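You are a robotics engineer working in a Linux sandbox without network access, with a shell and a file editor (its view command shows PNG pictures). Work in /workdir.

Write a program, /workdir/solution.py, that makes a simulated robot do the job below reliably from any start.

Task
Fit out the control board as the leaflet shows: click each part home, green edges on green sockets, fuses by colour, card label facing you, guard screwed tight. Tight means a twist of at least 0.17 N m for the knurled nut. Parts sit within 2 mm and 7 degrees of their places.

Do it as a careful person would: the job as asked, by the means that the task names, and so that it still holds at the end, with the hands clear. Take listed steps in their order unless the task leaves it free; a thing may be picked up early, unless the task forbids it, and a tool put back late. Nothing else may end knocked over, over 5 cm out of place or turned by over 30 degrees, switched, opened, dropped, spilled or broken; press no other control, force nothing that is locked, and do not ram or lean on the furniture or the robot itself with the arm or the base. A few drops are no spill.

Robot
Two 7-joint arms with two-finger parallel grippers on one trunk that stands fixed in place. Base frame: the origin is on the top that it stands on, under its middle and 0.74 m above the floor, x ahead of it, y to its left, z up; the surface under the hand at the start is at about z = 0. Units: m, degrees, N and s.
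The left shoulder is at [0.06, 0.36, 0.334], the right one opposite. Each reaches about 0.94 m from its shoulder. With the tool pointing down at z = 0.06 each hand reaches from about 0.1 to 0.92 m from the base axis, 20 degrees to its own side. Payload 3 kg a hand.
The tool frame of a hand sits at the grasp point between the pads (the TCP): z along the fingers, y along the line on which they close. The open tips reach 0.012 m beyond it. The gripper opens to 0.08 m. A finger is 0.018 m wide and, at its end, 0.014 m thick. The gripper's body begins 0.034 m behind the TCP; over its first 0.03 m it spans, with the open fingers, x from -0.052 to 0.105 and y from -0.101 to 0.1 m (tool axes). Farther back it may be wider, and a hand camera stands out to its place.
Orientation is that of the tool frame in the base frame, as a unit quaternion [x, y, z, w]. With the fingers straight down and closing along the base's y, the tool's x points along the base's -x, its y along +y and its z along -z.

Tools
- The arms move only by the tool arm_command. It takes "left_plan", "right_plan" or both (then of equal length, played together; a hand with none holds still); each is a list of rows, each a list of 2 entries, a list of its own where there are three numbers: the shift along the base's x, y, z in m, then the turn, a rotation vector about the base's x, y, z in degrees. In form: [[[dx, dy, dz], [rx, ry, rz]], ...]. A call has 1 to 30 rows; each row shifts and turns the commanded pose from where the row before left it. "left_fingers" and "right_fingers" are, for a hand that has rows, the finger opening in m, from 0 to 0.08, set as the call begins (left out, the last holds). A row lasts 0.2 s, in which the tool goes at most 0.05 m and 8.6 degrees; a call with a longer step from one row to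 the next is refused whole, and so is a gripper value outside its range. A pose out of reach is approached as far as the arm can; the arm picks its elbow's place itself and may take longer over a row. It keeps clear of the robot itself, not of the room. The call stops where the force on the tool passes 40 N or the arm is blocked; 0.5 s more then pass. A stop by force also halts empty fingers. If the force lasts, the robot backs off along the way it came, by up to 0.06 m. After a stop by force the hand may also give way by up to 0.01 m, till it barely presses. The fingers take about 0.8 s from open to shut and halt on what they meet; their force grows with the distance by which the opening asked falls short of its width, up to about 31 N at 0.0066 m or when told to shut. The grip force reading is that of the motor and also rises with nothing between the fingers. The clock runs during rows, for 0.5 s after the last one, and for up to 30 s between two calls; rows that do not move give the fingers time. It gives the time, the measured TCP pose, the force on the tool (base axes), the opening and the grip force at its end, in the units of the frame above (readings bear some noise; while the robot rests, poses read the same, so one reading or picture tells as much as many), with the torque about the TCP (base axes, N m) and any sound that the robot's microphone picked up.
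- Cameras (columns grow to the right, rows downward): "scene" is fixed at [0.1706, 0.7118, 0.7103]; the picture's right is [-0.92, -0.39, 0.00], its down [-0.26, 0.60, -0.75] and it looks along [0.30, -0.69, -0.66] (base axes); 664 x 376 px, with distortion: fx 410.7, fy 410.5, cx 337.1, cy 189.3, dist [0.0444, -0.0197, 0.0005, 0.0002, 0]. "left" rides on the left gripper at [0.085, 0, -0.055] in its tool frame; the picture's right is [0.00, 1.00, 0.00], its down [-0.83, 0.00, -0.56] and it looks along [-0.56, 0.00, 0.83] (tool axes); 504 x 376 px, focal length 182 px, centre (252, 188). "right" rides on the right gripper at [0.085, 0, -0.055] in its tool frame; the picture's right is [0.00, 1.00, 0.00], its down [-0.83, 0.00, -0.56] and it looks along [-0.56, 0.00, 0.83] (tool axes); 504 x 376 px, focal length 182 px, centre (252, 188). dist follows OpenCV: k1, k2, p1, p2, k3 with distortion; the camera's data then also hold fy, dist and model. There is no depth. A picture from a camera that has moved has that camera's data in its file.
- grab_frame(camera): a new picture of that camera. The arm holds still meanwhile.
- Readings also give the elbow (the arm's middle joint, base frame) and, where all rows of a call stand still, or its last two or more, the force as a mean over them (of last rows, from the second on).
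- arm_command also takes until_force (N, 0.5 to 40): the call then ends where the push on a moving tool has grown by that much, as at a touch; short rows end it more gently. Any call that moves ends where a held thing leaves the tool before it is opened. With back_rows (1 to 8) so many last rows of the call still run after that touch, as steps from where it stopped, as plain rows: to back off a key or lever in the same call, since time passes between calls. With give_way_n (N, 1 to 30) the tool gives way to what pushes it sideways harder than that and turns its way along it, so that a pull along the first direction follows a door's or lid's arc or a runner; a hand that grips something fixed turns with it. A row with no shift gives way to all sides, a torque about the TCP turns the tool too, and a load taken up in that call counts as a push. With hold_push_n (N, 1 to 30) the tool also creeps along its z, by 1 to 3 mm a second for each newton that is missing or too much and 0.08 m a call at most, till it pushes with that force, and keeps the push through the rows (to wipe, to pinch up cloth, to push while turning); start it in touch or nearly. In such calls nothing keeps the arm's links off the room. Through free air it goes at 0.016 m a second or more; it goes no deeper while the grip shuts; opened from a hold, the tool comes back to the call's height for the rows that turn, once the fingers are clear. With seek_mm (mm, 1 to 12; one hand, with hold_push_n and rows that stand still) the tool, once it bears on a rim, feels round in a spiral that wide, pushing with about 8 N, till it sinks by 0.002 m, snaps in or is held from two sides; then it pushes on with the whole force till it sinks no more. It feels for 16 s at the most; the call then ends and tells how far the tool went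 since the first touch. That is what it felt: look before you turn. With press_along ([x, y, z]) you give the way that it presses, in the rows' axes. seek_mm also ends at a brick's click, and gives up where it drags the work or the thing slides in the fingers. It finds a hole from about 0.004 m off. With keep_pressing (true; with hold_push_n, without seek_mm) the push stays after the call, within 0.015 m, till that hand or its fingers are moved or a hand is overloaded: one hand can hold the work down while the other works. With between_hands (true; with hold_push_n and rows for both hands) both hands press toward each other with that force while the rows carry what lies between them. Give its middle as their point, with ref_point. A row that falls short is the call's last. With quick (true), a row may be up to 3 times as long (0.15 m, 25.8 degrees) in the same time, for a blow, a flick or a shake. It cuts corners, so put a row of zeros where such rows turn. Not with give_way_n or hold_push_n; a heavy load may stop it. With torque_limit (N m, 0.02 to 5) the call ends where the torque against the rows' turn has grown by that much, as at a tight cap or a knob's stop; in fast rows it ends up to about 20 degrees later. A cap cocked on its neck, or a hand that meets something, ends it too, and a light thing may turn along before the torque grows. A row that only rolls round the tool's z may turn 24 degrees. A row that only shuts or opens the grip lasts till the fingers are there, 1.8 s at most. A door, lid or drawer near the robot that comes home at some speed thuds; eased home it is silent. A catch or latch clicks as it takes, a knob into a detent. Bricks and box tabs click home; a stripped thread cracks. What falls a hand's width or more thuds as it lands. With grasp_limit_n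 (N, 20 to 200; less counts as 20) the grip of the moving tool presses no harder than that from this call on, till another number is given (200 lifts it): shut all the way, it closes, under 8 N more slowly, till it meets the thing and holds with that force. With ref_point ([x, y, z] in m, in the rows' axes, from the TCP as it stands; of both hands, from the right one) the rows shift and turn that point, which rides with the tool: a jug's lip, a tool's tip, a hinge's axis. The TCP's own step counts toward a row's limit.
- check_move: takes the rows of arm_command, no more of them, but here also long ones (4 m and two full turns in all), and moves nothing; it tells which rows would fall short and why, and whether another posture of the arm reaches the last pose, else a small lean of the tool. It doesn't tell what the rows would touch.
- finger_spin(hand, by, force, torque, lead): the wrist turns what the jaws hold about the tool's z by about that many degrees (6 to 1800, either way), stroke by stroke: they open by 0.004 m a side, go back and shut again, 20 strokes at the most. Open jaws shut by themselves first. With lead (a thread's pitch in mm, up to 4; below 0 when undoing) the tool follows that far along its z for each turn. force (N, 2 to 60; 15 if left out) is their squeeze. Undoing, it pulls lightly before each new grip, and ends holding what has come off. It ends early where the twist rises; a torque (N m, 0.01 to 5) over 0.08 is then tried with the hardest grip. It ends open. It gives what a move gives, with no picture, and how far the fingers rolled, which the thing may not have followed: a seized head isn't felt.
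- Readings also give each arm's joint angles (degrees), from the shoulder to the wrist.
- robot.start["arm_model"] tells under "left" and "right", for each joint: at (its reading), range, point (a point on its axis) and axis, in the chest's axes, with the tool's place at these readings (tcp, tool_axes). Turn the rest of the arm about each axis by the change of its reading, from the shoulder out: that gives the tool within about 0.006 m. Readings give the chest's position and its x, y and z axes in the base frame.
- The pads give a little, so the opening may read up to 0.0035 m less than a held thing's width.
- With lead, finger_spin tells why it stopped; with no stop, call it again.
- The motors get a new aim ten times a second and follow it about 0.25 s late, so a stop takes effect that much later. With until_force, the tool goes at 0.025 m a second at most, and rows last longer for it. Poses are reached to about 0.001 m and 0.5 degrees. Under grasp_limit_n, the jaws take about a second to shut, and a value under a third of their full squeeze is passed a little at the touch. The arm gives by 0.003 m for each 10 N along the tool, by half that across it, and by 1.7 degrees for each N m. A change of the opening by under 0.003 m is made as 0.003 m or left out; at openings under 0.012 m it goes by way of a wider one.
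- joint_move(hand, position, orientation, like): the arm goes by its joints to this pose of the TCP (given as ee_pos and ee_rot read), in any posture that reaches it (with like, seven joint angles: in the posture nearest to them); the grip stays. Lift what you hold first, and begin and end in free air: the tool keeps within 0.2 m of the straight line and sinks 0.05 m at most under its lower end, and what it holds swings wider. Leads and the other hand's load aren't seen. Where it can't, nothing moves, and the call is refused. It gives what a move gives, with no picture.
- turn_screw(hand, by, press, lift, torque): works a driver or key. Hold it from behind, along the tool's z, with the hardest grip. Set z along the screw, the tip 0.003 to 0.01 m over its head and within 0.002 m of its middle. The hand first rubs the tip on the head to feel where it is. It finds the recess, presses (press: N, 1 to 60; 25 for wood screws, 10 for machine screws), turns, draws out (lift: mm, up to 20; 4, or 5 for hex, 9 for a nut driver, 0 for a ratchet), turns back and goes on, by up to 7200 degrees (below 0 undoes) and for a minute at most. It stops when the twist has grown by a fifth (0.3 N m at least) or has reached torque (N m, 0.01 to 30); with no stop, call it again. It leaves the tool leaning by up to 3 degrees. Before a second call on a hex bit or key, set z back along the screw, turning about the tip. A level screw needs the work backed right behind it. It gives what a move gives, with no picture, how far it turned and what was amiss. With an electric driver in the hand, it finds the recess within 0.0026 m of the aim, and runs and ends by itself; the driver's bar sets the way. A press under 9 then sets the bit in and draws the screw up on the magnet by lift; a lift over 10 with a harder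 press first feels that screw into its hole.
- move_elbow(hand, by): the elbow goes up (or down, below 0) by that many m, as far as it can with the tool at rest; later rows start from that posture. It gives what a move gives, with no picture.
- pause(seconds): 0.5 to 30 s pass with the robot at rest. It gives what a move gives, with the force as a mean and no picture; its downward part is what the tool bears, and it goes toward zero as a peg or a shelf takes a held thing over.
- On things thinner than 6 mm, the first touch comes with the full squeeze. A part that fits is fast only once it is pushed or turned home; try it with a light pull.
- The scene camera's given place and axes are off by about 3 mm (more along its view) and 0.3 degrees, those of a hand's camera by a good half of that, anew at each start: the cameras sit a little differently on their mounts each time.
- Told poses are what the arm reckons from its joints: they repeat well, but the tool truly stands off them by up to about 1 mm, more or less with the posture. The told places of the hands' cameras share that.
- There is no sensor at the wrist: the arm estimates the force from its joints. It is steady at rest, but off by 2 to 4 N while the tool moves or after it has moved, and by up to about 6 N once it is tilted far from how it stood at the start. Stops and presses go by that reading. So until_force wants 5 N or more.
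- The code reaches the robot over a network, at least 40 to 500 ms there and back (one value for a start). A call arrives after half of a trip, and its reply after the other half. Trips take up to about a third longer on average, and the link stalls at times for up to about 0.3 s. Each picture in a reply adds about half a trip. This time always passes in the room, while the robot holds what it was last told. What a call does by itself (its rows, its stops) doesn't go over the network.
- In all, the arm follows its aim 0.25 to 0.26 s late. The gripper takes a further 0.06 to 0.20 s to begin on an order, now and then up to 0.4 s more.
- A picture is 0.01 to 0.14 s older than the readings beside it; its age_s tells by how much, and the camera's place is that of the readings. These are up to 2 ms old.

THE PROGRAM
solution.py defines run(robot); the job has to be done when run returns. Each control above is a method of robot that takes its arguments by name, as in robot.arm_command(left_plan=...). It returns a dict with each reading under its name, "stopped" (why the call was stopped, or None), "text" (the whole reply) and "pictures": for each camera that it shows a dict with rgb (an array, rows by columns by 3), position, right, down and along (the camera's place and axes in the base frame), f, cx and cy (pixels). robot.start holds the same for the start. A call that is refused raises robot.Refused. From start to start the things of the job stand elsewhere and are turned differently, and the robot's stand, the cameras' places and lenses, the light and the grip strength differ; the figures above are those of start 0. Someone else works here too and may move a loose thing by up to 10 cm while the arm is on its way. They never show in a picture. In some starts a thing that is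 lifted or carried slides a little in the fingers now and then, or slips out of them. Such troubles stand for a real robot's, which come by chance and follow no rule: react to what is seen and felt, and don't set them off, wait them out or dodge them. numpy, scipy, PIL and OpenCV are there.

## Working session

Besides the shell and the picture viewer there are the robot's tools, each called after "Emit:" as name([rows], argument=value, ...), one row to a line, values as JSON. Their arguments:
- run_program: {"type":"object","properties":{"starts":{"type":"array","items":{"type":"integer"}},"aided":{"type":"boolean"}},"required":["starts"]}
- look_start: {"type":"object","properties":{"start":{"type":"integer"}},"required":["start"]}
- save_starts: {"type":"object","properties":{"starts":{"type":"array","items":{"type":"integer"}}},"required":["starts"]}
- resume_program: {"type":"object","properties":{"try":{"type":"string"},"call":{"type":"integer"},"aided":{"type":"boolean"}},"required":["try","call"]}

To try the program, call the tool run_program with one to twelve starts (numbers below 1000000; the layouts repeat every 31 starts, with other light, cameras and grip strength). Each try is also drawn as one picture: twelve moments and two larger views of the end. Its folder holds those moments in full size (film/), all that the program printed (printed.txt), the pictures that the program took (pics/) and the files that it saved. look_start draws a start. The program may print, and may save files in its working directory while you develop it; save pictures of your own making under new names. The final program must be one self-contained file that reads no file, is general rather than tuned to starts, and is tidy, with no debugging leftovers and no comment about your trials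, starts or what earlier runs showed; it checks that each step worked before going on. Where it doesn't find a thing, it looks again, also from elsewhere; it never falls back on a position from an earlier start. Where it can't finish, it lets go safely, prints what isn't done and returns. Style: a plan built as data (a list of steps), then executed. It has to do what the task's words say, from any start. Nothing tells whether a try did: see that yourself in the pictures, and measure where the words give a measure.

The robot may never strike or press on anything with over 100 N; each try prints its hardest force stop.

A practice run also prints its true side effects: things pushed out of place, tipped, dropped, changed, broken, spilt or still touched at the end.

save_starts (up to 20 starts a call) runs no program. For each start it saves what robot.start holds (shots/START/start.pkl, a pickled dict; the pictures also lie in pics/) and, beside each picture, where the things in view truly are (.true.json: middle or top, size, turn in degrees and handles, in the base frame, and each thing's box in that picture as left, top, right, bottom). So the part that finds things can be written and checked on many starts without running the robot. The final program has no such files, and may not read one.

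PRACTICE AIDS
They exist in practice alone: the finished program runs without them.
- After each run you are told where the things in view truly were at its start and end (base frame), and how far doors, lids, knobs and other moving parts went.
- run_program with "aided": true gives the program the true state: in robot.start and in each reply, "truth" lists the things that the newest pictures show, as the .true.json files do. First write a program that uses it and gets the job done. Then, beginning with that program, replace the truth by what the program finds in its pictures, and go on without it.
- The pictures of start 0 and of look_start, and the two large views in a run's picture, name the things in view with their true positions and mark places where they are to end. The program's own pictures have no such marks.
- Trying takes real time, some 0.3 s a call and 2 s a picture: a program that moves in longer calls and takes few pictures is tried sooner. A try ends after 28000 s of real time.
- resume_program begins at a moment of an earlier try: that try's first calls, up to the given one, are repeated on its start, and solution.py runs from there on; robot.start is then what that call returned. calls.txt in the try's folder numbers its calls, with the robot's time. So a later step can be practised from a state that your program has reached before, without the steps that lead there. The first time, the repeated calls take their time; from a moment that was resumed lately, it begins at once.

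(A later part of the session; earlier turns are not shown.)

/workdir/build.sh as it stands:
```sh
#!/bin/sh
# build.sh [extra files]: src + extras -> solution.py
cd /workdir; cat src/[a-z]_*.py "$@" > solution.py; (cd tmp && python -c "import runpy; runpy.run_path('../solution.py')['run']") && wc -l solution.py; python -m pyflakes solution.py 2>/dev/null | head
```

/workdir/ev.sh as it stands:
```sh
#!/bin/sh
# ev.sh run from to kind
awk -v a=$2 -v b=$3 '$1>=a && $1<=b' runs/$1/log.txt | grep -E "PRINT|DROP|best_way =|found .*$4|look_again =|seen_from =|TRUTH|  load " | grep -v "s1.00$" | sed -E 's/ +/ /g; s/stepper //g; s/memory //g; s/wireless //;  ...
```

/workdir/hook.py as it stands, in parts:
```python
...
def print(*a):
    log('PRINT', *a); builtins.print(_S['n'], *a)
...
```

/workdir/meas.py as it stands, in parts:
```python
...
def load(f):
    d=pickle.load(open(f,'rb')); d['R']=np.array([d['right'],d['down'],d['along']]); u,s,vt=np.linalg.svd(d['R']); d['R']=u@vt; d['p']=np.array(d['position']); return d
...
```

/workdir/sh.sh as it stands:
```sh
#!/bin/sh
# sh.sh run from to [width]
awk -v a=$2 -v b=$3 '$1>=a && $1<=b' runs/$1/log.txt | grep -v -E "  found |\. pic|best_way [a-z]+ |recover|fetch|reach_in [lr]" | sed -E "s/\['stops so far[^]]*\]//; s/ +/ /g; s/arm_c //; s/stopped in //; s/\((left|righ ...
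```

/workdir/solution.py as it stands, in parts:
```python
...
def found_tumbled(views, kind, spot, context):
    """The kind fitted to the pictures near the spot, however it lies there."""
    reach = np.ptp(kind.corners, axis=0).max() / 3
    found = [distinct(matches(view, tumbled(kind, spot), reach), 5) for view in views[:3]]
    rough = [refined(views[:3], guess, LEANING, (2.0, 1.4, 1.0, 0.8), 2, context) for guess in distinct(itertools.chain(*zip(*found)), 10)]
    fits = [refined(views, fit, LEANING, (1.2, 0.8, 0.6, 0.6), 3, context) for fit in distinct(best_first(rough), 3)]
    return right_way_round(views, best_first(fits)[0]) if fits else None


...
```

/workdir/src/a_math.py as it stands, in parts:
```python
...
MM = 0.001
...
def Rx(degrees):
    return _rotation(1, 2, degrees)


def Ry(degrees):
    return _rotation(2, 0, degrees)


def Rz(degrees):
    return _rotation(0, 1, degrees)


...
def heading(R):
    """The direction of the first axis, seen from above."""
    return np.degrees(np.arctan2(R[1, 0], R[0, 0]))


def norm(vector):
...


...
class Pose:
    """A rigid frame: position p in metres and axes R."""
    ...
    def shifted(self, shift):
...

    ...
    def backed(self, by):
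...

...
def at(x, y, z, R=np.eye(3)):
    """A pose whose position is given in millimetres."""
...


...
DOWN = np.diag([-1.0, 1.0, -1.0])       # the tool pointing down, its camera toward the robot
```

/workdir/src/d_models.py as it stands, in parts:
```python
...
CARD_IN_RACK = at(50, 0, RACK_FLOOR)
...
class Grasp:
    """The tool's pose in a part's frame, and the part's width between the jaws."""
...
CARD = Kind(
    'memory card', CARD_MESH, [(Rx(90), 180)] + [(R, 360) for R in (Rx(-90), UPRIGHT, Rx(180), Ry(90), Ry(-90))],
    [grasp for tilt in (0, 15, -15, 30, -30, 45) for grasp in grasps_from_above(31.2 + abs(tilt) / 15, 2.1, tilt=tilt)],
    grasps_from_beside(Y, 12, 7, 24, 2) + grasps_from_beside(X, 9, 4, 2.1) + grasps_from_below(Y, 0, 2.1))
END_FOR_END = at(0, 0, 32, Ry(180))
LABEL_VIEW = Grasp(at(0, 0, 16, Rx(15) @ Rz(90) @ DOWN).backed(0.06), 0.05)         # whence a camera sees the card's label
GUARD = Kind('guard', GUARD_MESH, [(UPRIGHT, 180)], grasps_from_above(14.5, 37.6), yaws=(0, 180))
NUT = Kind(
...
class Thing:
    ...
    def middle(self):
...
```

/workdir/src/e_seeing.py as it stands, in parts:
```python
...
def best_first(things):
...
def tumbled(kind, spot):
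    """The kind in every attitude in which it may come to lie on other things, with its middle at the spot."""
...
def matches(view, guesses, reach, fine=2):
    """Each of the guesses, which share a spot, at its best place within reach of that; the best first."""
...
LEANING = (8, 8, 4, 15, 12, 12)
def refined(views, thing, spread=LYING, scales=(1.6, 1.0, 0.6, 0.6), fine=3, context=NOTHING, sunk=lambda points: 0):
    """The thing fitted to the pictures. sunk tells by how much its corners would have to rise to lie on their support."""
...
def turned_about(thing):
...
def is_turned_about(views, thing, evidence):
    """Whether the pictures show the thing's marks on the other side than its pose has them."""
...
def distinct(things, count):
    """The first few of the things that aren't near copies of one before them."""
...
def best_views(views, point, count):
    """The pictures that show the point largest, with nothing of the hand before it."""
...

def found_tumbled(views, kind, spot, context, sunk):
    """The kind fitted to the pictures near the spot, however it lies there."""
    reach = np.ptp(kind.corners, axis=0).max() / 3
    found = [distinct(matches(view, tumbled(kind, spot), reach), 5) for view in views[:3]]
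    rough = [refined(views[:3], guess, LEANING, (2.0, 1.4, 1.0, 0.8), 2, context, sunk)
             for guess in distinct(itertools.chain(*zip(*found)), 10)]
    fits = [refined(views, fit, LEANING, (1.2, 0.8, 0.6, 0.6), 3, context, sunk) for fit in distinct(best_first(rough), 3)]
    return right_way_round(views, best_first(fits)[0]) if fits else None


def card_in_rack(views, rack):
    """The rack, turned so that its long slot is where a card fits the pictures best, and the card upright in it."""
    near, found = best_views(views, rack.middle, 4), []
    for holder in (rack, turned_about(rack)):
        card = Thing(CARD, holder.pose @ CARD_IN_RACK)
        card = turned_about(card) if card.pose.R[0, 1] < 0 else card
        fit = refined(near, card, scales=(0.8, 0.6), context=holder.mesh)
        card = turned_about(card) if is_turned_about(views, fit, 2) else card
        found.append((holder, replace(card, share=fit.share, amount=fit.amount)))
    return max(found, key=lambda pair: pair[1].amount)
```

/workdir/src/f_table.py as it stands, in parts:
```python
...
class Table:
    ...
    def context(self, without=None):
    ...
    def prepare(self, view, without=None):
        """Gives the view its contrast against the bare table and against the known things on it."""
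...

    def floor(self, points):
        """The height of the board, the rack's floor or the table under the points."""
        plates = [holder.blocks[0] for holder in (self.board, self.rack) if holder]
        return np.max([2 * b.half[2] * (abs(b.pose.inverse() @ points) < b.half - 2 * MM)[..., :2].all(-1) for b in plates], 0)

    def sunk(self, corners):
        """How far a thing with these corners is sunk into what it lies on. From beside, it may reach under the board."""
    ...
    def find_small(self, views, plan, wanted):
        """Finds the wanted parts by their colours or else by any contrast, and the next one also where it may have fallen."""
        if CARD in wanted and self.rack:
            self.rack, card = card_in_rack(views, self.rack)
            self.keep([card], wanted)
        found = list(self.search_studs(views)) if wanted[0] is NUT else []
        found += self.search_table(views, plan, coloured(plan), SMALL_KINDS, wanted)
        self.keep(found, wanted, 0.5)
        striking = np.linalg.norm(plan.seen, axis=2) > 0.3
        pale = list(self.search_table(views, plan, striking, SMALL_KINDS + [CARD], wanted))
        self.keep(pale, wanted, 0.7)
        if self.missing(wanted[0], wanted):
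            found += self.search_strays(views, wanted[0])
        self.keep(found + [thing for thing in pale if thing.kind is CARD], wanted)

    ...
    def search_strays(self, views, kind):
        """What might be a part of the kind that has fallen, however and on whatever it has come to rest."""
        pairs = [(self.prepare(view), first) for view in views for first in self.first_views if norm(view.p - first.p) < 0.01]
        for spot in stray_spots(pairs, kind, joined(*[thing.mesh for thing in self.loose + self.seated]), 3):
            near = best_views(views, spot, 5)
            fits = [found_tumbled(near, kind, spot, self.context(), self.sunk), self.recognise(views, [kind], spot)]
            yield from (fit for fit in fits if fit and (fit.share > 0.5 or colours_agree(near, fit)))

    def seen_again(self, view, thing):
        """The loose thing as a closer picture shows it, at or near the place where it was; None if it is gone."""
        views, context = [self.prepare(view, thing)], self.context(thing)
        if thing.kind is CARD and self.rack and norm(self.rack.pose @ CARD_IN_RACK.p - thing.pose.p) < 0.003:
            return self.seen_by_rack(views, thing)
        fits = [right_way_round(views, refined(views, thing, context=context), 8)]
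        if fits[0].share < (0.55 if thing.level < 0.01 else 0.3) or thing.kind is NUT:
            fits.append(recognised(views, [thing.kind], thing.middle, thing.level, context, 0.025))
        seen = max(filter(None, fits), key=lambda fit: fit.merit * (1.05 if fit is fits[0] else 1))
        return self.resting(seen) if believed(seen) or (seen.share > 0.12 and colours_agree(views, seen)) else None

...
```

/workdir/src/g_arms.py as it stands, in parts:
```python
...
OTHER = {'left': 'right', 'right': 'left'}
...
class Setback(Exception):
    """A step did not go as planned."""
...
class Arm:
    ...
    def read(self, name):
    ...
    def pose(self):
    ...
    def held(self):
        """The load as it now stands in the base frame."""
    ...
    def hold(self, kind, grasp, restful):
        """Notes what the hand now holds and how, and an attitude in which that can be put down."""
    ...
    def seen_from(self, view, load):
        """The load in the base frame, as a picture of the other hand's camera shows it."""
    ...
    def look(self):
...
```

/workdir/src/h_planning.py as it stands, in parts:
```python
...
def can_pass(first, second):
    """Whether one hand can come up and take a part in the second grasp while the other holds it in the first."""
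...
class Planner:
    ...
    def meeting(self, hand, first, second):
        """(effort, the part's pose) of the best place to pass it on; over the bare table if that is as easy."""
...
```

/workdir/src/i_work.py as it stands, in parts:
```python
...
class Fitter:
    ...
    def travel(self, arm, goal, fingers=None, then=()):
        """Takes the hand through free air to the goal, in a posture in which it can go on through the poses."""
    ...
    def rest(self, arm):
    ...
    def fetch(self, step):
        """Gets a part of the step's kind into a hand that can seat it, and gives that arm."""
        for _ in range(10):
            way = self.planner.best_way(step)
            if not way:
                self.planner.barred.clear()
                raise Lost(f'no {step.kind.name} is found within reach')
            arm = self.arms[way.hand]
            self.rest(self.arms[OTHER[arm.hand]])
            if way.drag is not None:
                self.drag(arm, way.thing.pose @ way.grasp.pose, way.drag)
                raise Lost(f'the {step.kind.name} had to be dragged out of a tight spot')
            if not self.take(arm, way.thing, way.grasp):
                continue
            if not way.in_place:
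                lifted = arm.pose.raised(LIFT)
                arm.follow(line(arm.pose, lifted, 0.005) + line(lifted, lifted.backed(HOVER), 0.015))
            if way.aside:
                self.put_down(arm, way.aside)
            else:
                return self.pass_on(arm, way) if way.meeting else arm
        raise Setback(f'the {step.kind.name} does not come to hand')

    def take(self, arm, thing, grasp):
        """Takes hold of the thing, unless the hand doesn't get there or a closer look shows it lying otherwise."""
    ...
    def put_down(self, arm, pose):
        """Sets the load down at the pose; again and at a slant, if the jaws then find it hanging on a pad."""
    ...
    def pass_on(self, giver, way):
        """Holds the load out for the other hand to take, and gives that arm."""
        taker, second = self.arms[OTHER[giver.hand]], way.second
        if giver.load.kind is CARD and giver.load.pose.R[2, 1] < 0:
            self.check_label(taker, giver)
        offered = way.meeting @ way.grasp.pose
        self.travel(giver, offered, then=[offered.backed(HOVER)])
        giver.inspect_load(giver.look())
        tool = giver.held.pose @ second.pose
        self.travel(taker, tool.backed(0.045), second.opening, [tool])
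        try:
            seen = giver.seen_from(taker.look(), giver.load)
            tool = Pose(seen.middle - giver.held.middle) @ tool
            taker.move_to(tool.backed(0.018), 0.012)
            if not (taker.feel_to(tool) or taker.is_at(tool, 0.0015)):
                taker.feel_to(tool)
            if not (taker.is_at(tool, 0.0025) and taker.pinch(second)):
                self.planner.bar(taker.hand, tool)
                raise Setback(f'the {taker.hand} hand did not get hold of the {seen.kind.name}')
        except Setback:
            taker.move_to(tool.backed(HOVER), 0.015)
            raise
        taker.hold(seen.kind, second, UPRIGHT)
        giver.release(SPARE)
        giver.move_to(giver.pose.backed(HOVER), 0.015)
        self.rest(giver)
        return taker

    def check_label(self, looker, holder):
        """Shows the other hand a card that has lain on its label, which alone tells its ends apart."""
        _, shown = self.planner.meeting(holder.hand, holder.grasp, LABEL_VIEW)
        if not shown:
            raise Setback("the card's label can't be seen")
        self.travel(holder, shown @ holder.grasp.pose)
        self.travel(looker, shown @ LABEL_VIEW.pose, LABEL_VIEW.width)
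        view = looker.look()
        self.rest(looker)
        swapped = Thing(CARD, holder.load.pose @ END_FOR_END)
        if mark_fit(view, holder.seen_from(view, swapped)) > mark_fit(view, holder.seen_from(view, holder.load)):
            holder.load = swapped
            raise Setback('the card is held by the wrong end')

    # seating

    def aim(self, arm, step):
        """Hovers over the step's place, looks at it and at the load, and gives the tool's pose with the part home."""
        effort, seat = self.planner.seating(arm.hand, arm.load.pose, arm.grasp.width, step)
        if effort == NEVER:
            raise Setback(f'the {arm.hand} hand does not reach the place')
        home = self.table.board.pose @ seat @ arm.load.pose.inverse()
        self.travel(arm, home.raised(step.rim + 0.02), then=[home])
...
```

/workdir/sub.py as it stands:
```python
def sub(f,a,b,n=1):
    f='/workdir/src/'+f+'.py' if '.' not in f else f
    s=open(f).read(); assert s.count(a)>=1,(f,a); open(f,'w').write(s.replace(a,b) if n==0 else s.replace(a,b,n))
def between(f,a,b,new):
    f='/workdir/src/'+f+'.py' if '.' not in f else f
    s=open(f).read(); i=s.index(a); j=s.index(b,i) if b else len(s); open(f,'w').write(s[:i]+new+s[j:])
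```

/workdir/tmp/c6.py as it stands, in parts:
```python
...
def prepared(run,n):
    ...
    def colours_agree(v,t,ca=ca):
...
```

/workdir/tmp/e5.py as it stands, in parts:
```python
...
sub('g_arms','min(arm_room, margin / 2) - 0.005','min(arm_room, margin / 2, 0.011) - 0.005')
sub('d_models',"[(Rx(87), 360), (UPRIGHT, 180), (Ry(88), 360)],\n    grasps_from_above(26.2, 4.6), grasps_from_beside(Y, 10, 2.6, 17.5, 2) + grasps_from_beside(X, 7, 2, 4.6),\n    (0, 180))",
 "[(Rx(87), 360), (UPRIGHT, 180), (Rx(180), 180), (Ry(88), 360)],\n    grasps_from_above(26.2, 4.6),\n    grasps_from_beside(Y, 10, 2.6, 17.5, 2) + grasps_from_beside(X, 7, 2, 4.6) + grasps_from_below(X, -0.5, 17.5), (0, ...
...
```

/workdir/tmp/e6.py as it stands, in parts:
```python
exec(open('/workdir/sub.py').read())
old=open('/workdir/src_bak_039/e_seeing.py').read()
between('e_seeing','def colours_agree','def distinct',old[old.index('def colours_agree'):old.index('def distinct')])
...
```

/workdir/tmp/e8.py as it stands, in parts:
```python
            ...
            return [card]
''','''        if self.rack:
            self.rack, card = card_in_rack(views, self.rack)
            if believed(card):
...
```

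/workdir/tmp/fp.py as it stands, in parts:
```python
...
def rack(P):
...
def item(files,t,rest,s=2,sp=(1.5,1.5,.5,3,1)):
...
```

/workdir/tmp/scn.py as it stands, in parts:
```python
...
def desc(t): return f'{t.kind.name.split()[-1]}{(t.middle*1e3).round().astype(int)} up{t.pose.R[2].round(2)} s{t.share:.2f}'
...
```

```bash
cd /workdir && cat > tmp/e1.py <<'EOF'
exec(open('/workdir/sub.py').read())
sub('e_seeing',"""    rough = [refined(views[:3], guess, LEANING, (2.0, 1.4, 1.0, 0.8), 2, context, sunk)
             for guess in distinct(itertools.chain(*zip(*found)), 10)]""","""    rough = [refined(views[:3], guess, LEANING, (2.0, 1.4, 1.0, 0.8), 2, context)
             for guess in distinct(itertools.chain(*zip(*found)), 10)]""")
EOF
python tmp/e1.py; ./build.sh; cat tmp/scn.py | head -40; (timeout 500 ./py tmp/c6.py 040_272:232 040_257:319 > tmp/o1.txt 2>&1 &) ; grep -n "DROP" runs/040_*/log.txt | awk '{print $1,$2,$5,$6}' | tr '\n' ';'; sleep 200; cat tmp/o1.txt
```

```text
2248 solution.py
exec(open('/workdir/tmp/t8.py').read().split("if __name__")[0])
KINDS={k.name:k for k in (DRIVER,BLUE_FUSE,YELLOW_FUSE,MODULE,CARD,GUARD,NUT,BOARD,RACK,LEAFLET)}
def desc(t): return f'{t.kind.name.split()[-1]}{(t.middle*1e3).round().astype(int)} up{t.pose.R[2].round(2)} s{t.share:.2f}'
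def wd(w): return w and (round(w.cost),w.hand,desc(w.thing),'meet' if w.meeting else '','aside' if w.aside else '',w.grasp.spare,w.drag)
def scene(run,n):
    g=f'/workdir/tmp/scene_{run}_{n}.pkl'; P=lambda t:t and (t.kind.name,t.pose.p,t.pose.R,t.share); U=lambda t:t and Thing(KINDS[t[0]],Pose(t[1],t[2]),t[3])
    if not os.path.exists(g):
        S=surveys(run); f=f'/workdir/tmp/board{run}.pkl'
        if not os.path.exists(f): b=replay(run,S[0])[0].board; pickle.dump((b.pose.p,b.pose.R),open(f,'wb'))
        s=min(S,key=lambda s:abs(s['n']-n)); tb,V=replay(run,s,Thing(BOARD,Pose(*pk(f))))
        pickle.dump((s['step'],[P(t) for t in (tb.leaflet,tb.board,tb.rack)],[P(t) for t in tb.loose],[P(t) for t in tb.seated],[(b.pose.p,b.pose.R,b.half,b.radius) for b in tb.clutter]),open(g,'wb'))
    step,big,loose,seated,cl=pk(g); tb=Table(); tb.leaflet,tb.board,tb.rack=map(U,big); tb.loose=list(map(U,loose)); tb.seated=list(map(U,seated)); tb.clutter=[Block(Pose(p,R),h,r) for p,R,h,r in cl]
    return tb,PLAN[step]
runs/040_start248/log.txt:302: 147 yellow fuse;runs/040_start250/log.txt:764: 335 yellow fuse;runs/040_start250/log.txt:1067: 470 memory card;runs/040_start252/log.txt:650: 308 memory card;runs/040_start253/log.txt:266: 125 yellow fuse;runs/040_start254/log.txt:1020: 474 memory card;runs/040_start257/log.txt:231: 108 yellow fuse;runs/040_start257/log.txt:591: 273 memory card;runs/040_start262/log.txt:270: 129 yellow fuse;runs/040_start262/log.txt:680: 321 memory card;runs/040_start263/log.txt:410: 187 yellow fuse;runs/040_start266/log.txt:517: 256 memory card;runs/040_start270/log.txt:437: 213 memory card;runs/040_start272/log.txt:485: 229 memory card;runs/040_start275/log.txt:570: 262 memory card;040_272:232 memory card [((0.298, -0.067, 0.024), -87.0, 57)] t16
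   spots [array([300., -70.,  20.]), array([305., -45.,  32.]), array([295., -95.,   4.])]
   => card[295 -68  18] up[-0.05  1.    0.09] s0.18
   => card[295 -68  16] up[-0.07  1.    0.07] s0.26
   => card[302 -58  27] up[ 0.81  0.57 -0.14] s0.14
      card[301 -48  13] up[ 0.02 -1.   -0.02] s0.10 a3.2 False sunk 2.9 t47
      card[301 -83  27] up[ 0.26  0.81 -0.52] s0.05 a1.4 False sunk -0.0 t59
      card[307 -83  23] up[ 0.98 -0.14 -0.11] s0.17 a3.3 False sunk 5.2 t59
040_257:319 memory card [((0.225, -0.003, 0.001), 7.0, 90)] t15
   spots [array([225.,  -5.,   4.]), array([ 225., -190.,   24.]), array([230.,  20.,  24.])]
   => card[226  -2   2] up[ 0.02 -1.    0.04] s0.53
   => card[226  -2   1] up[ 0. -1.  0.] s0.58
      card[ 229 -183   25] up[-0.9  -0.43  0.06] s0.29 a42.4 False sunk -7.6 t39
      card[ 222 -187   25] up[-0.01 -0.01  1.  ] s0.39 a39.3 False sunk -4.6 t39
      card[223  15  22] up[ 0.05 -1.    0.07] s0.25 a23.4 False sunk -19.0 t50
      card[223  14  16] up[0. 0. 1.] s0.24 a15.2 False sunk -0.0 t50
```

```bash
cd /workdir && cat tmp/c2.py | head -20; grep -n "\. pic" runs/040_start272/log.txt | awk '$2>229 && $2<330 {print $2,$NF}' | tr '\n' ' '; ./ev.sh 040_start272 225 900 card
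```

```text
exec(open('/workdir/tmp/scn.py').read())
ims=[]
for a in sys.argv[1:]:
    run,n,*p=a.split(','); p=np.array(p,float)*MM
    s=min(surveys(run),key=lambda s:abs(s['n']-int(n)))
    V=sorted([rv(run,n) for n in s['pics']],key=lambda v:norm(v.p-p)); V=[v for v in V if not covered(v,v.blocker,8)[tuple(v.project(p).astype(int).clip(0,375)[::-1])]][:3]
    ims+=[zoomat(v,p,0.045,250) for v in V]
sheet(ims,6,'/workdir/tmp/v.png')
236 left 238 left 240 left 243 left 246 left 248 left 250 left 252 left 258 right 260 right 262 right 264 right 266 right 269 right 272 right 275 right 283 left 289 left 291 left 293 left 295 left 297 left 299 left 301 left 303 left 308 right 310 right 312 right 314 right 316 right 318 right 321 right 324 right 227 load [0.0 -0.1 1.5] sw-0.7 s0.67
227 TRUTH card [0.286, -0.073, 0.062] -90.0 0 err [-0.2 0.6 0.8]
229 DROP card
230 PRINT card: the card slipped (forced)
277 found card[305.4 -67.1 17.2]h91 up[-0. 0.8 -0.61] s0.53
277 best_way = Way(508 left card[305.4 -67.1 17.2]h91 up[-0. 0.8 -0.61] s0.53 w24.1 meet None aside [429.1 53.4 20.2]y-59 l27,-45 sp12 drag None)
283 PRINT card: the card is no longer where it was
326 found card[305.3 -67.0 17.1]h91 up[-0.01 0.8 -0.61] s0.56
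326 best_way = Way(555 left card[305.3 -67.0 17.1]h91 up[-0.01 0.8 -0.61] s0.56 w24.3 meet None aside [429.1 53.5 20.4]y-58 l27,-45 sp12 drag None)
332 look_again = card[305.0 -66.5 23.6]h92 up[-0.01 0.8 -0.61] s0.16
332 TRUTH card [0.298, -0.067, 0.024] -87.0 57 err [7.0 0.5 -0.4]
332 best_way = Way(437 left card[305.0 -66.5 23.6]h92 up[-0.01 0.8 -0.61] s0.16 w24.3 meet None aside [429.1 53.5 20.4]y-58 l27,-45 sp12 drag None)
335 PRINT card: the card is no longer where it was
378 found card[305.3 -67.3 20.3]h-89 up[0.01 0.78 0.63] s0.55
378 best_way = Way(447 left card[305.3 -67.3 20.3]h-89 up[0.01 0.78 0.63] s0.55 w24.3 meet None aside [429.2 53.7 1.0]y-61 l65,-112 sp12 drag None)
384 PRINT card: the card is no longer where it was
427 found card[305.3 -66.9 20.0]h-88 up[0. 0.81 0.59] s0.55
427 best_way = Way(498 left card[305.3 -66.9 20.0]h-88 up[0. 0.81 0.59] s0.55 w24.1 meet None aside [429.0 53.3 0.9]y-59 l66,-108 sp12 drag None)
433 PRINT card: the card is no longer where it was
475 found card[305.4 -67.2 17.1]h92 up[-0.01 0.79 -0.62] s0.56
475 best_way = Way(508 left card[305.4 -67.2 17.1]h92 up[-0.01 0.79 -0.62] s0.56 w24.3 meet None aside [429.2 53.5 20.7]y-58 l27,-45 sp12 drag None)
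481 PRINT card: the card is no longer where it was
524 found card[305.3 -67.2 17.2]h91 up[-0.02 0.79 -0.61] s0.58
524 best_way = Way(507 left card[305.3 -67.2 17.2]h91 up[-0.02 0.79 -0.61] s0.58 w24.4 meet None aside [429.1 53.6 20.7]y-58 l26,-45 sp12 drag None)
530 PRINT card: the card is no longer where it was
573 found card[305.5 -67.2 17.0]h92 up[-0.01 0.8 -0.6 ] s0.58
573 best_way = Way(510 left card[305.5 -67.2 17.0]h92 up[-0.01 0.8 -0.6 ] s0.58 w24.2 meet None aside [429.1 53.4 20.1]y-58 l28,-46 sp12 drag None)
579 PRINT card: the card is no longer where it was
582 PRINT Not done: card
```

```bash
cd /workdir && ./py tmp/c2.py 040_start272,240,298,-67,24 040_start272,300,298,-67,24
```

```text
(250, 1500, 3)
```

View /workdir/tmp/v.png

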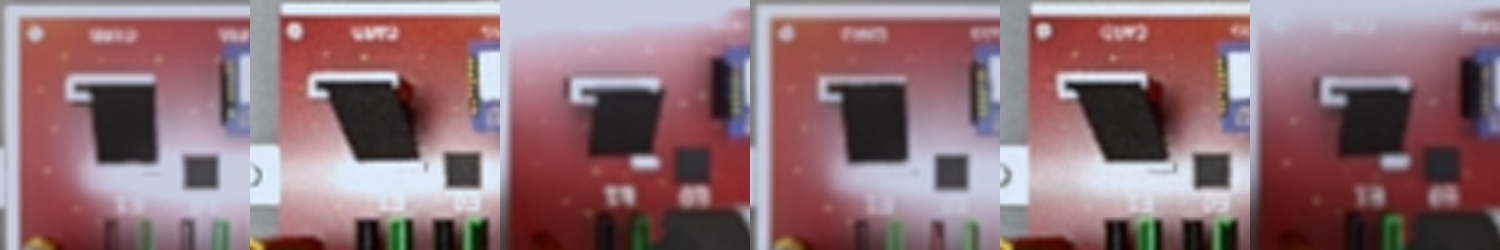

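```bash
cd /workdir && cat > tmp/c7.py <<'EOF'
exec(open('/workdir/tmp/c6.py').read().split("if __name__=='__main__':\n  for a")[0])
tb,V,step=prepared('040_start272',232); kind=CARD
for v in V: tb.prepare(v)
spot=np.array([.300,-.070,.020]); views=best_views(V,spot,5); ctx=tb.context()
print([v.p.round(2) for v in views])
reach=0.011
found=[distinct(matches(view,tumbled(kind,spot),reach),5) for view in views[:3]]
for f in found: print([ (desc(t),round(t.amount)) for t in f])
for g in distinct(itertools.chain(*zip(*found)),10):
    a=refined(views[:3],g,LEANING,(2.0,1.4,1.0,0.8),2,ctx); b=refined(views[:3],g,LEANING,(2.0,1.4,1.0,0.8),2,ctx,tb.sunk)
    print(desc(g),'->',desc(a),round(a.amount,1),'|',desc(b),round(b.amount,1))
for R in (Rz(-87)@Rx(57),):
    g=Thing(CARD,Pose(np.array([.298,-.067,.024])-R@CARD.middle,R)); print(desc(g))
    for sc in ((0.6,),(1.2,0.8,0.6,0.6)):
        a=refined(views,g,LEANING,sc,3,ctx,tb.sunk); print('true ->',desc(a),a.amount)
EOF
./py tmp/c7.py
```

```text
[array([ 0.33, -0.06,  0.25]), array([0.33, 0.06, 0.25]), array([ 0.26, -0.15,  0.27]), array([ 0.33, -0.28,  0.25]), array([0.26, 0.15, 0.27])]
[('card[303 -67  20] up[-0.    0.5  -0.87] s1.00', 34), ('card[303 -66  20] up[-0.    0.5   0.87] s1.00', 32), ('card[299 -67  20] up[ 0.43  0.75 -0.5 ] s1.00', 26), ('card[297 -67  20] up[-0.    0.87  0.5 ] s1.00', 26), ('card[300 -66  20] up[-0.43  0.75  0.5 ] s1.00', 26)]
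[('card[301 -66  20] up[0.35 0.35 0.87] s1.00', 35), ('card[303 -66  20] up[-0.35  0.35 -0.87] s1.00', 27), ('card[301 -67  20] up[-0.75  0.43  0.5 ] s1.00', 26), ('card[303 -66  20] up[ 0.75  0.43 -0.5 ] s1.00', 22), ('card[300 -61  20] up[-0.75  0.43  0.5 ] s1.00', 22)]
[('card[300 -67  20] up[-0.35  0.35 -0.87] s1.00', 8), ('card[300 -66  20] up[ 0.43  0.75 -0.5 ] s1.00', 8), ('card[300 -67  20] up[0.35 0.35 0.87] s1.00', 7), ('card[299 -66  20] up[ 0.35  0.35 -0.87] s1.00', 7), ('card[300 -66  20] up[-0.43  0.75  0.5 ] s1.00', 7)]
card[303 -67  20] up[-0.    0.5  -0.87] s1.00 -> card[306 -67  18] up[-0.    0.74 -0.67] s0.60 27.5 | card[301 -67  29] up[ 0.1   0.57 -0.82] s0.41 20.4
card[301 -66  20] up[0.35 0.35 0.87] s1.00 -> card[305 -66  18] up[0.1  0.69 0.72] s0.48 21.2 | card[301 -66  29] up[-0.    0.53  0.85] s0.32 14.9
card[300 -67  20] up[-0.35  0.35 -0.87] s1.00 -> card[297 -65  17] up[-0.23  0.71 -0.66] s0.08 3.6 | card[298 -70  32] up[-0.25  0.41 -0.88] s-0.02 -0.4
card[303 -66  20] up[-0.    0.5   0.87] s1.00 -> card[305 -67  18] up[0.01 0.75 0.66] s0.60 27.6 | card[301 -67  29] up[-0.09  0.57  0.82] s0.36 17.8
card[300 -66  20] up[ 0.43  0.75 -0.5 ] s1.00 -> card[299 -64  20] up[ 0.29  0.83 -0.47] s0.24 14.2 | card[299 -67  29] up[ 0.31  0.74 -0.59] s0.22 13.1
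card[299 -67  20] up[ 0.43  0.75 -0.5 ] s1.00 -> card[296 -68  17] up[ 0.32  0.9  -0.29] s0.24 16.4 | card[297 -67  26] up[ 0.44  0.82 -0.36] s0.12 8.5
card[301 -67  20] up[-0.75  0.43  0.5 ] s1.00 -> card[298 -71  17] up[-0.74  0.52  0.43] s0.29 12.9 | card[300 -65  31] up[-0.84  0.38  0.38] s0.09 3.4
card[300 -67  20] up[0.35 0.35 0.87] s1.00 -> card[297 -65  16] up[0.21 0.64 0.74] s0.03 1.3 | card[297 -70  31] up[0.14 0.43 0.89] s0.02 0.4
card[297 -67  20] up[-0.    0.87  0.5 ] s1.00 -> card[295 -68  16] up[-0.04  0.97  0.25] s0.29 20.1 | card[296 -68  21] up[-0.15  0.98  0.15] s0.20 14.2
card[303 -66  20] up[ 0.75  0.43 -0.5 ] s1.00 -> card[301 -68  21] up[ 0.76  0.5  -0.41] s0.17 7.4 | card[301 -64  30] up[ 0.76  0.52 -0.38] s0.02 0.8
card[298 -67  24] up[0.   0.84 0.54] s1.00
true -> card[298 -67  25] up[-0.    0.82  0.57] s0.57 51.371284
true -> card[297 -67  25] up[-0.01  0.82  0.57] s0.64 58.43831
```

```bash
cd /workdir && cat > tmp/e2.py <<'EOF'
exec(open('/workdir/sub.py').read())
sub('e_seeing',"""def found_tumbled(""","""def drawn_out(thing, depth):
    \"\"\"The thing drawn out of its support along each of its own axes that leads out of it.\"\"\"
    axes = [axis for axis in thing.pose.R.T if abs(axis[2]) > 0.4] if depth > 2 * MM else [Z]
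    return [replace(thing, pose=thing.pose.shifted(axis * depth / axis[2])) for axis in axes]


def found_tumbled(""")
sub('e_seeing',"""    fits = [refined(views, fit, LEANING, (1.2, 0.8, 0.6, 0.6), 3, context, sunk) for fit in distinct(best_first(rough), 3)]
""","""    fits = [refined(views, guess, LEANING, (1.2, 0.8, 0.6, 0.6), 3, context, sunk) for fit in distinct(best_first(rough), 3)
            for guess in drawn_out(fit, sunk(fit.pose @ kind.corners))]
""")
sub('f_table',"""            yield from (fit for fit in fits if fit and (fit.share > 0.5 or colours_agree(near, fit)))
""","""            fits = [fit for fit in fits if fit and (fit.share > 0.5 or colours_agree(near, fit))]
            yield from fits
            if any(fit.share > 0.6 for fit in fits):
                break
""")
EOF
python tmp/e2.py; ./build.sh; (timeout 570 ./py tmp/c6.py 040_272:232 040_248:150 040_250:340 040_250:475 040_252:312 040_253:130 040_254:480 > tmp/o1.txt 2>&1 &) ; timeout 570 ./py tmp/c6.py 040_262:135 040_262:325 040_263:190 040_266:260 040_270:218 040_275:268 > tmp/o2.txt 2>&1; sleep 30; grep -v "^      " tmp/o1.txt tmp/o2.txt | cut -d: -f2- | cut -c1-150
```

```text
2258 solution.py
040_272:232 memory card [((0.298, -0.067, 0.024), -87.0, 57)] t16
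   spots [array([300., -70.,  20.]), array([305., -45.,  32.]), array([295., -95.,   4.])]
   => card[297 -67  27] up[-0.    0.82  0.58] s0.65
   => card[295 -68  16] up[-0.07  1.    0.07] s0.26
040_248:150 yellow fuse [((0.285, 0.138, 0.029), 90.0, 1)] t33
   spots [array([285., 145.,  40.]), array([240., 240.,  16.]), array([400., 295.,  12.])]
   => fuse[287 139  30] up[-0.03 -0.12  0.99] s0.62
040_250:340 yellow fuse [((0.217, 0.061, 0.002), -97.0, 87)] t15
   spots [array([220.,  60.,   4.]), array([225.,  45.,  16.]), array([225.,  75.,  20.])]
   => fuse[217  61   3] up[-0.02  1.    0.06] s0.80
   => fuse[217  61   4] up[0.   1.   0.05] s0.80
040_250:475 memory card [((0.289, -0.132, 0.016), 89.0, 180)] t15
   spots [array([ 290., -135.,    8.]), array([ 275., -320.,   28.]), array([460., 265.,  12.])]
   => card[ 289 -131   16] up[-0.02 -0.01 -1.  ] s0.80
   => card[ 289 -130   15] up[ 0.  0. -1.] s0.76
040_252:312 memory card [((0.146, -0.142, 0.012), -100.0, 90)] t16
   spots [array([ 145., -140.,    8.]), array([  80., -150.,   24.]), array([ 160., -160.,   32.])]
   => card[ 146 -141   12] up[ 1.   -0.03 -0.01] s0.88
   => card[ 145 -141   12] up[-1.  0.  0.] s0.89
040_253:130 yellow fuse [((0.286, 0.006, 0.016), -89.0, 87)] t33
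   spots [array([285.,   5.,  20.]), array([270.,  10.,  16.]), array([280., -10.,   4.])]
   => fuse[285   6  17] up[ 0.01  1.   -0.01] s0.70
   => fuse[285   6  17] up[ 0.05  1.   -0.  ] s0.74
040_254:480 memory card [((0.236, 0.134, 0.012), -101.0, 90)] t16
   spots [array([240., 135.,   8.]), array([135.,  15.,  24.]), array([235., 110.,  16.])]
   => card[237 134  13] up[ 1.   -0.01  0.02] s0.76
   => card[237 134  13] up[1. 0. 0.] s0.85
040_262:135 yellow fuse [((0.304, 0.191, 0.016), 110.0, 87)] t34
   spots [array([300., 190.,  16.]), array([315., 185.,  16.]), array([305., 205.,   4.])]
   => fuse[304 191  18] up[ 0.06  1.   -0.02] s0.62
   => fuse[304 191  18] up[0.02 1.   0.02] s0.76
040_262:325 memory card [((0.313, 0.066, 0.015), -54.0, 90)] t16
   spots [array([315.,  65.,  12.]), array([320.,  40.,  44.]), array([ 265., -180.,   24.])]
   => card[315  62  23] up[-0.14 -0.93  0.34] s0.17
   => card[313  66  17] up[ 0.03 -1.   -0.05] s0.57
   => card[315  49  40] up[-0.09 -1.   -0.03] s0.12
   => card[317  53  14] up[-0.04 -0.19 -0.98] s0.18
040_263:190 yellow fuse [((0.27, 0.006, 0.024), -99.0, 180)] t15
   spots [array([270.,   5.,  20.]), array([275.,  20.,  20.]), array([275., -10.,  32.])]
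   => fuse[270   6  25] up[-0.01  0.01 -1.  ] s0.53
   => fuse[270   6  25] up[ 0.05  0.01 -1.  ] s0.52
   => fuse[270   6  25] up[ 0.01 -0.01 -1.  ] s0.52
   => fuse[271   5  24] up[-0. -0. -1.] s0.65
040_266:260 memory card [((0.284, 0.006, 0.022), 90.0, 90)] t33
   spots [array([295.,  10.,  20.]), array([ 105., -185.,   24.]), array([270.,   5.,  12.])]
   => card[284   5  22] up[-0.56  0.83 -0.01] s0.56
   => card[284   4  18] up[-0.17  0.99 -0.  ] s0.46
   => card[ 106 -182   23] up[ 0.01  0.5  -0.87] s0.64
040_270:218 memory card [((0.261, 0.119, 0.015), -99.0, 90)] t33
   spots [array([265., 120.,  16.]), array([240., 115.,   4.]), array([ 255., -135.,   20.])]
   => card[261 119  16] up[-0.    1.    0.01] s0.74
   => card[261 119  15] up[-0.04  1.   -0.01] s0.74
040_275:268 memory card [((0.27, -0.098, 0.026), 90.0, 90)] t16
   spots [array([270., -95.,  20.]), array([ 250., -275.,   36.]), array([ 275., -120.,   40.])]
   => card[270 -98  27] up[-1.    0.   -0.01] s0.70
   => card[270 -98  26] up[-1.   -0.01 -0.  ] s0.70
```

```bash
cd /workdir && ./py tmp/c2.py 040_start266,260,106,-182,23 040_start257,319,225,-187,20
```

```text
(250, 1500, 3)
```

View /workdir/tmp/v.png

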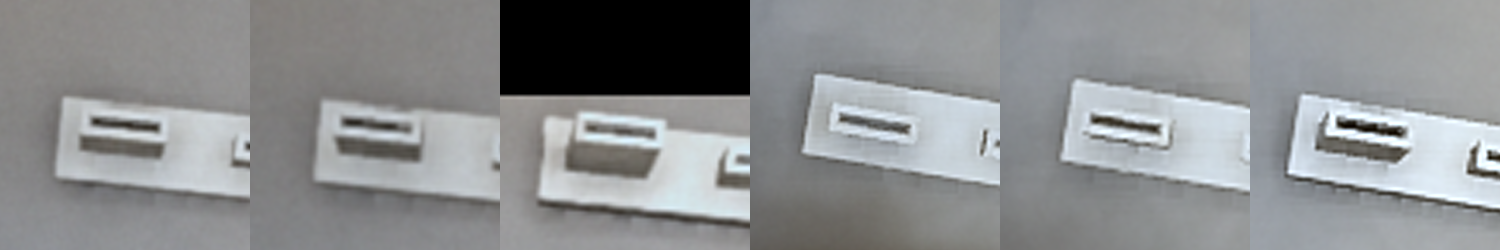

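```bash
cd /workdir && cat > tmp/c8.py <<'EOF'
exec(open('/workdir/tmp/c6.py').read().split("if __name__=='__main__':\n  for a")[0])
for a in sys.argv[1:]:
    run,n=a.split(':'); run=run.replace('_','_start'); tb,V,step=prepared(run,int(n))
    T=[t for v in V for t in v.truth or [] if 'rack' in t['name'] or 'holder' in t['name']]
    if not tb.rack: print(a,'no rack'); continue
    near=best_views(V,tb.rack.middle,4); out=[]
    for holder in (tb.rack,turned_about(tb.rack)):
        h=refined(near,holder,scales=(0.8,0.6))
        card=Thing(CARD,holder.pose@CARD_IN_RACK); card = turned_about(card) if card.pose.R[0, 1] < 0 else card
        fit=refined(near,card,scales=(0.8,0.6),context=holder.mesh)
        out.append('h%.0f s%.2f a%.0f card s%.2f a%.0f off %.1f'%(heading(holder.pose.R),h.share,h.amount,fit.share,fit.amount,1e3*norm(fit.middle-card.middle)))
    print(a,T and T[0]['yaw'],out,flush=True)
EOF
(./py tmp/c8.py 040_272:232 040_250:475 040_252:312 040_254:480 040_257:319 040_257:10 040_250:10 040_252:10 > tmp/o1.txt 2>&1 &) ;./py tmp/c8.py 040_262:325 040_266:260 040_270:218 040_275:268 040_266:10 040_270:10 040_275:10 040_262:10; sleep 10; cat tmp/o1.txt
```

```text
040_262:325 -90.0 ['h114 s0.45 a176 card s0.01 a0 off 0.5', 'h-66 s0.67 a264 card s-0.18 a-4 off 0.9']
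040_266:260 -90.0 ['h83 s0.35 a169 card s-0.10 a-6 off 2.9', 'h-97 s0.74 a359 card s-3.72 a-39 off 1.4']
040_270:218 -90.0 ['h88 s0.46 a160 card s-0.06 a-2 off 1.9', 'h-92 s0.67 a234 card s-1.38 a-23 off 1.0']
040_275:268 -90.0 ['h90 s0.41 a123 card s-0.01 a-0 off 0.5', 'h-90 s0.66 a200 card s-1.36 a-22 off 1.1']
040_266:10 -90.0 ['h84 s0.31 a96 card s-0.16 a-6 off 0.7', 'h-96 s0.46 a140 card s0.57 a35 off 1.6']
040_270:10 -90.0 ['h89 s0.46 a92 card s0.20 a3 off 0.3', 'h-91 s0.52 a106 card s0.74 a24 off 0.2']
040_275:10 -90.0 ['h89 s0.41 a79 card s-0.14 a-2 off 0.5', 'h-91 s0.52 a100 card s0.76 a24 off 0.3']
040_262:10 -90.0 ['h113 s0.35 a100 card s-0.08 a-2 off 0.1', 'h-67 s0.40 a114 card s0.55 a24 off 0.3']
040_272:232 -90.0 ['h124 s0.47 a77 card s0.01 a0 off 0.7', 'h-56 s0.70 a115 card s-0.58 a-5 off 0.7']
040_250:475 -90.0 ['h90 s0.48 a89 card s-0.16 a-2 off 0.5', 'h-90 s0.57 a107 card s0.05 a1 off 0.9']
040_252:312 -90.0 ['h78 s0.30 a123 card s-0.10 a-5 off 1.2', 'h-102 s0.61 a254 card s-1.20 a-30 off 1.5']
040_254:480 -90.0 ['h64 s0.25 a149 card s-0.04 a-2 off 2.6', 'h-116 s0.37 a224 card s-0.22 a-16 off 0.7']
040_257:319 -90.0 ['h81 s0.34 a225 card s-0.03 a-2 off 1.6', 'h-99 s0.60 a401 card s-0.64 a-29 off 0.7']
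040_257:10 -90.0 ['h80 s0.33 a139 card s-0.03 a-2 off 0.5', 'h-100 s0.43 a179 card s0.70 a47 off 0.4']
040_250:10 -90.0 ['h91 s0.46 a62 card s-0.23 a-2 off 2.3', 'h-89 s0.57 a77 card s0.78 a19 off 0.7']
040_252:10 -90.0 ['h78 s0.25 a101 card s-0.08 a-4 off 0.8', 'h-102 s0.40 a165 card s0.69 a48 off 0.9']
```

```bash
cd /workdir && cat > tmp/e3.py <<'EOF'
exec(open('/workdir/sub.py').read())
between('e_seeing','def card_in_rack(',None,'''def card_in_rack(views, rack):
    """The rack, turned so that its long slot is where the pictures have it, and the card as it would stand in that."""
    near, found = best_views(views, rack.middle, 4), []
    for holder in (rack, turned_about(rack)):
        card = Thing(CARD, holder.pose @ CARD_IN_RACK)
        card = turned_about(card) if card.pose.R[0, 1] < 0 else card
        fit = refined(near, card, scales=(0.8, 0.6), context=holder.mesh)
        card = turned_about(card) if is_turned_about(views, fit, 2) else card
        evidence = refined(near, holder, scales=(0.8, 0.6)).amount + 2 * max(fit.amount, 0)
        found.append((evidence, holder, replace(card, share=fit.share)))
    return max(found, key=lambda item: item[0])[1:]
''')
sub('f_table',"""        if CARD in wanted and self.rack:
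""","""        if self.rack:
""")
EOF
python tmp/e3.py; ./build.sh; sed -i 's/Table.find_small=lambda s,v,p,w: setattr(s,.plan.,p)/Table.find_small=lambda s,v,p,w: (setattr(s,"plan",p),s.rack and setattr(s,"rack",card_in_rack(v,s.rack)[0]))/' tmp/c6.py; ./py tmp/c6.py 040_266:260 040_257:319| cut -c1-150; grep -n -A12 "check_label" runs/040_start270/log.txt | grep -v "^\S* *[0-9]* *[0-9.]* *\. " | cut -c1-170 | head -20
```

```text
2259 solution.py
040_266:260 memory card [((0.284, 0.006, 0.022), 90.0, 90)] t17
   spots [array([295.,  10.,  20.]), array([270.,   5.,  12.]), array([ 105., -185.,   20.])]
   => card[284   5  22] up[-0.56  0.83 -0.01] s0.56
   => card[284   4  18] up[-0.17  0.99 -0.  ] s0.46
   => card[285   3  22] up[-0.39  0.92 -0.02] s0.42
   => card[284   4  15] up[-0.06  1.   -0.04] s0.39
      card[  99 -187   19] up[-0.08  0.57 -0.82] s-0.86 a-6.1 False sunk -0.0 t70
      card[  95 -181   19] up[-0.02  0.11  0.99] s-0.10 a-0.6 False sunk 1.7 t70
040_257:319 memory card [((0.225, -0.003, 0.001), 7.0, 90)] t16
   spots [array([225.,  -5.,   4.]), array([ 230., -190.,   28.]), array([230.,  20.,  24.])]
   => card[226  -2   2] up[ 0.02 -1.    0.03] s0.53
   => card[226  -2   1] up[ 0. -1.  0.] s0.58
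      card[ 224 -184   31] up[ 1.    0.08 -0.03] s-0.18 a-7.1 False sunk -13.9 t42
      card[ 227 -182   16] up[ 0.    0.08 -1.  ] s-0.07 a-3.2 False sunk 5.0 t42
      card[223  15  22] up[ 0.05 -1.    0.07] s0.25 a23.4 False sunk -19.0 t54
      card[223  14  16] up[0. 0. 1.] s0.24 a15.2 False sunk -0.0 t54
612: 290  545.0     check_label right left
613- 290  545.0      travel left [440.0 303.2 94.7]y-90 l-53,0
614- 290  545.0       go_to left .
620- 295  557.0       go_to = True cpu 0.3
621- 295  557.0      travel right [440.0 240.0 130.0]y90 l53,0 0.0500
623- 296  558.1       go_to right .
```

```bash
cd /workdir && cat > tmp/e4.py <<'EOF'
exec(open('/workdir/sub.py').read())
between('d_models','END_FOR_END =','GUARD = Kind','''CARD_TURNS = [Pose(), Pose(R=Rz(180)), at(0, 0, 32, Ry(180)), at(0, 0, 32, Rx(180))]       # only its label tells these apart
CARD_VIEWS = [Grasp(turn @ at(0, 0, 16, Rx(15) @ Rz(90) @ DOWN).backed(0.06), 0.05) for turn in CARD_TURNS]
''')
sub('f_table',"""        if thing.kind is CARD and self.rack and norm(self.rack.pose @ CARD_IN_RACK.p - thing.pose.p) < 0.003:
""","""        if self.is_racked(thing):
""")
sub('f_table',"""    def floor(self, points):""","""    def is_racked(self, thing):
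        return thing.kind is CARD and self.rack and norm(self.rack.pose @ CARD_IN_RACK.p - thing.pose.p) < 0.003

    def floor(self, points):""")
sub('i_work',"""            if not self.take(arm, way.thing, way.grasp):
                continue
""","""            unread = step.kind is CARD and way.thing.pose.R[2, 1] > -0.5 and not self.table.is_racked(way.thing)
            if not self.take(arm, way.thing, way.grasp):
                continue
""")
sub('i_work',"""                self.put_down(arm, way.aside)
            else:
                return self.pass_on(arm, way) if way.meeting else arm
""","""                self.put_down(arm, way.aside)
                continue
            if unread:
                self.check_label(arm)
            return self.pass_on(arm, way) if way.meeting else arm
""")
sub('i_work',"""        if giver.load.kind is CARD and giver.load.pose.R[2, 1] < 0:
            self.check_label(taker, giver)
""","")
between('i_work','    def check_label(','    # seating','''    def check_label(self, holder):
        """Shows a card to the other hand, from one side after another, until its label tells how it is held."""
        looker, grasp, shares = self.arms[OTHER[holder.hand]], holder.grasp, np.array([0.05, 0, 0, 0])
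        for sight in CARD_VIEWS[:2] if grasp.pose.p[2] < CARD.middle[2] else CARD_VIEWS[2:]:
            unsure = np.diff(np.sort(shares))[-1] < 0.15
            if unsure and can_pass(grasp, sight) and (shown := self.planner.meeting(holder.hand, grasp, sight)[1]):
                self.travel(holder, shown @ grasp.pose)
                self.travel(looker, shown @ sight.pose, sight.width)
                view = looker.look()
                self.rest(looker)
                shares += [holder.seen_from(view, Thing(CARD, holder.load.pose @ turn)).share for turn in CARD_TURNS]
        if shares.argmax():
            turn = CARD_TURNS[shares.argmax()]
            holder.hold(CARD, replace(grasp, pose=turn @ grasp.pose), holder.restful @ turn.R)
            raise Setback('the card is held the wrong way round')

''')
EOF
python tmp/e4.py; ./build.sh;  ./sh.sh 040_start248 190 216 170
```

```text
2265 solution.py
190 . r joint 0 -> [240.6 -710.0 330.0]y-60 l0,0 F [-0.6, 1.1, -0.2] op 0.0795 0.0 
190 go_to = True
190 best_way = Way(70 right yellow fuse[284.4 138.0 30.6]h89 up[-0.09 0.13 0.99] s0.66 w4.6 meet None aside None sp12 drag None)
190 take right yellow fuse[284.4 138.0 30.6]h89 up[-0.09 0.13 0.99] s0.66 .
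190 travel right [294.6 144.5 106.1]y89 l-5,8 0.0166 .
191 . r 1 fingers=0.0166 -> [240.6 -709.9 330.0]y-60 l0,0 F [-0.3, 1.2, 0.1] op 0.0168 0.1 
191 go_to right .
192 . r joint 0 -> [505.2 -467.3 306.9]y3 l0,2 F [-1.9, -0.6, 0.2] op 0.0168 0.0 
193 . r joint 0 -> [480.5 -55.5 261.5]y67 l1,6 F [-0.4, 0.0, 0.6] op 0.0168 0.0 
194 . r joint 0 -> [294.8 143.7 105.8]y89 l-5,8 F [0.6, 0.2, 0.8] op 0.0168 0.0 
194 go_to = True
195 look_again right yellow fuse[284.4 138.0 30.6]h89 up[-0.09 0.13 0.99] s0.66
196 look_again = yellow fuse[284.0 138.1 30.7]h89 up[-0.09 0.13 0.99] s0.68
196 TRUTH fuse [0.285, 0.138, 0.029] 90.0 1 err [-1.0 0.1 1.7]
197 . r 3 -> [289.7 142.6 72.4]y89 l-5,8 F [-1.0, -0.1, 2.0] op 0.0168 0.0 
198 . r 13 force=6 -> [285.7 139.8 46.6]y89 l-5,8 F [-1.1, -0.3, 3.0] op 0.0168 0.1 
198 reach_in = True
199 . r 1 fingers=0.0 -> [286.6 139.5 46.4]y89 l-5,8 F [1.2, -0.1, 2.3] op 0.0039 37.9 
199 take = True
200 . r 8 -> [287.6 141.1 81.6]y89 l-5,8 F [-1.6, 0.2, 0.6] op 0.0 29.8 row 6 : the held thing left the tool 
200 PRINT yellow fuse: the yellow fuse slipped out of the right hand
200 travel right [240.0 -710.0 330.0]y-60 l0,-0
200 go_to right .
201 . r joint 0 -> [523.2 -325.0 276.2]y13 l-1,4 F [-0.4, 0.4, 0.4] op 0.0 29.6 
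202 . r joint 0 -> [249.6 -620.9 377.1]y-63 l3,-4 F [0.2, 0.5, 0.5] op 0.0 30.0 
203 . r joint 0 -> [240.2 -709.8 330.4]y-60 l0,-0 F [-0.4, 1.1, 1.3] op 0.0 29.8 
203 go_to = True
203 survey .
203 travel left [439.4 420.0 286.7]y0 l0,34 0.0800
203 go_to left .
204 . l joint 0 -> [439.6 420.4 286.5]y0 l0,34 F [0.2, -2.1, 0.2] op 0.0801 0.1 
204 go_to = True
205 travel left [439.4 150.0 286.7]y0 l0,34 0.0800
205 go_to left .
206 . l joint 0 -> [439.0 150.1 286.7]y0 l0,34 F [0.5, -0.5, 0.4] op 0.0801 0.0 
206 go_to = True
207 travel left [299.4 150.0 176.7]y0 l0,34 0.0800
207 go_to left .
208 . l joint 0 -> [299.3 150.6 176.7]y-0 l0,34 F [0.0, -1.1, 0.4] op 0.0801 0.0 
208 go_to = True
209 travel left [309.4 420.0 176.7]y0 l0,34 0.0800
209 go_to left .
210 . l joint 0 -> [309.0 420.5 176.5]y-0 l0,34 F [-0.5, -1.4, 0.4] op 0.0801 0.0 
210 go_to = True
211 travel left [479.4 280.0 296.7]y0 l0,34 0.0800
211 go_to left .
212 . l joint 0 -> [479.9 280.0 296.4]y0 l-0,34 F [0.4, 0.3, -1.0] op 0.0801 0.2 
212 go_to = True
213 travel left [369.4 280.0 156.7]y0 l0,34 0.0800
213 go_to left .
214 . l joint 0 -> [369.5 280.2 156.9]y0 l-0,34 F [0.3, -2.4, 0.8] op 0.0801 0.1 
214 go_to = True
215 travel left [369.4 60.0 156.7]y0 l0,34 0.0800
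215 go_to left .
216 . l joint 0 -> [368.7 60.7 156.6]y0 l0,34 F [-0.7, -0.6, -0.9] op 0.0801 0.0 
216 go_to = True
```

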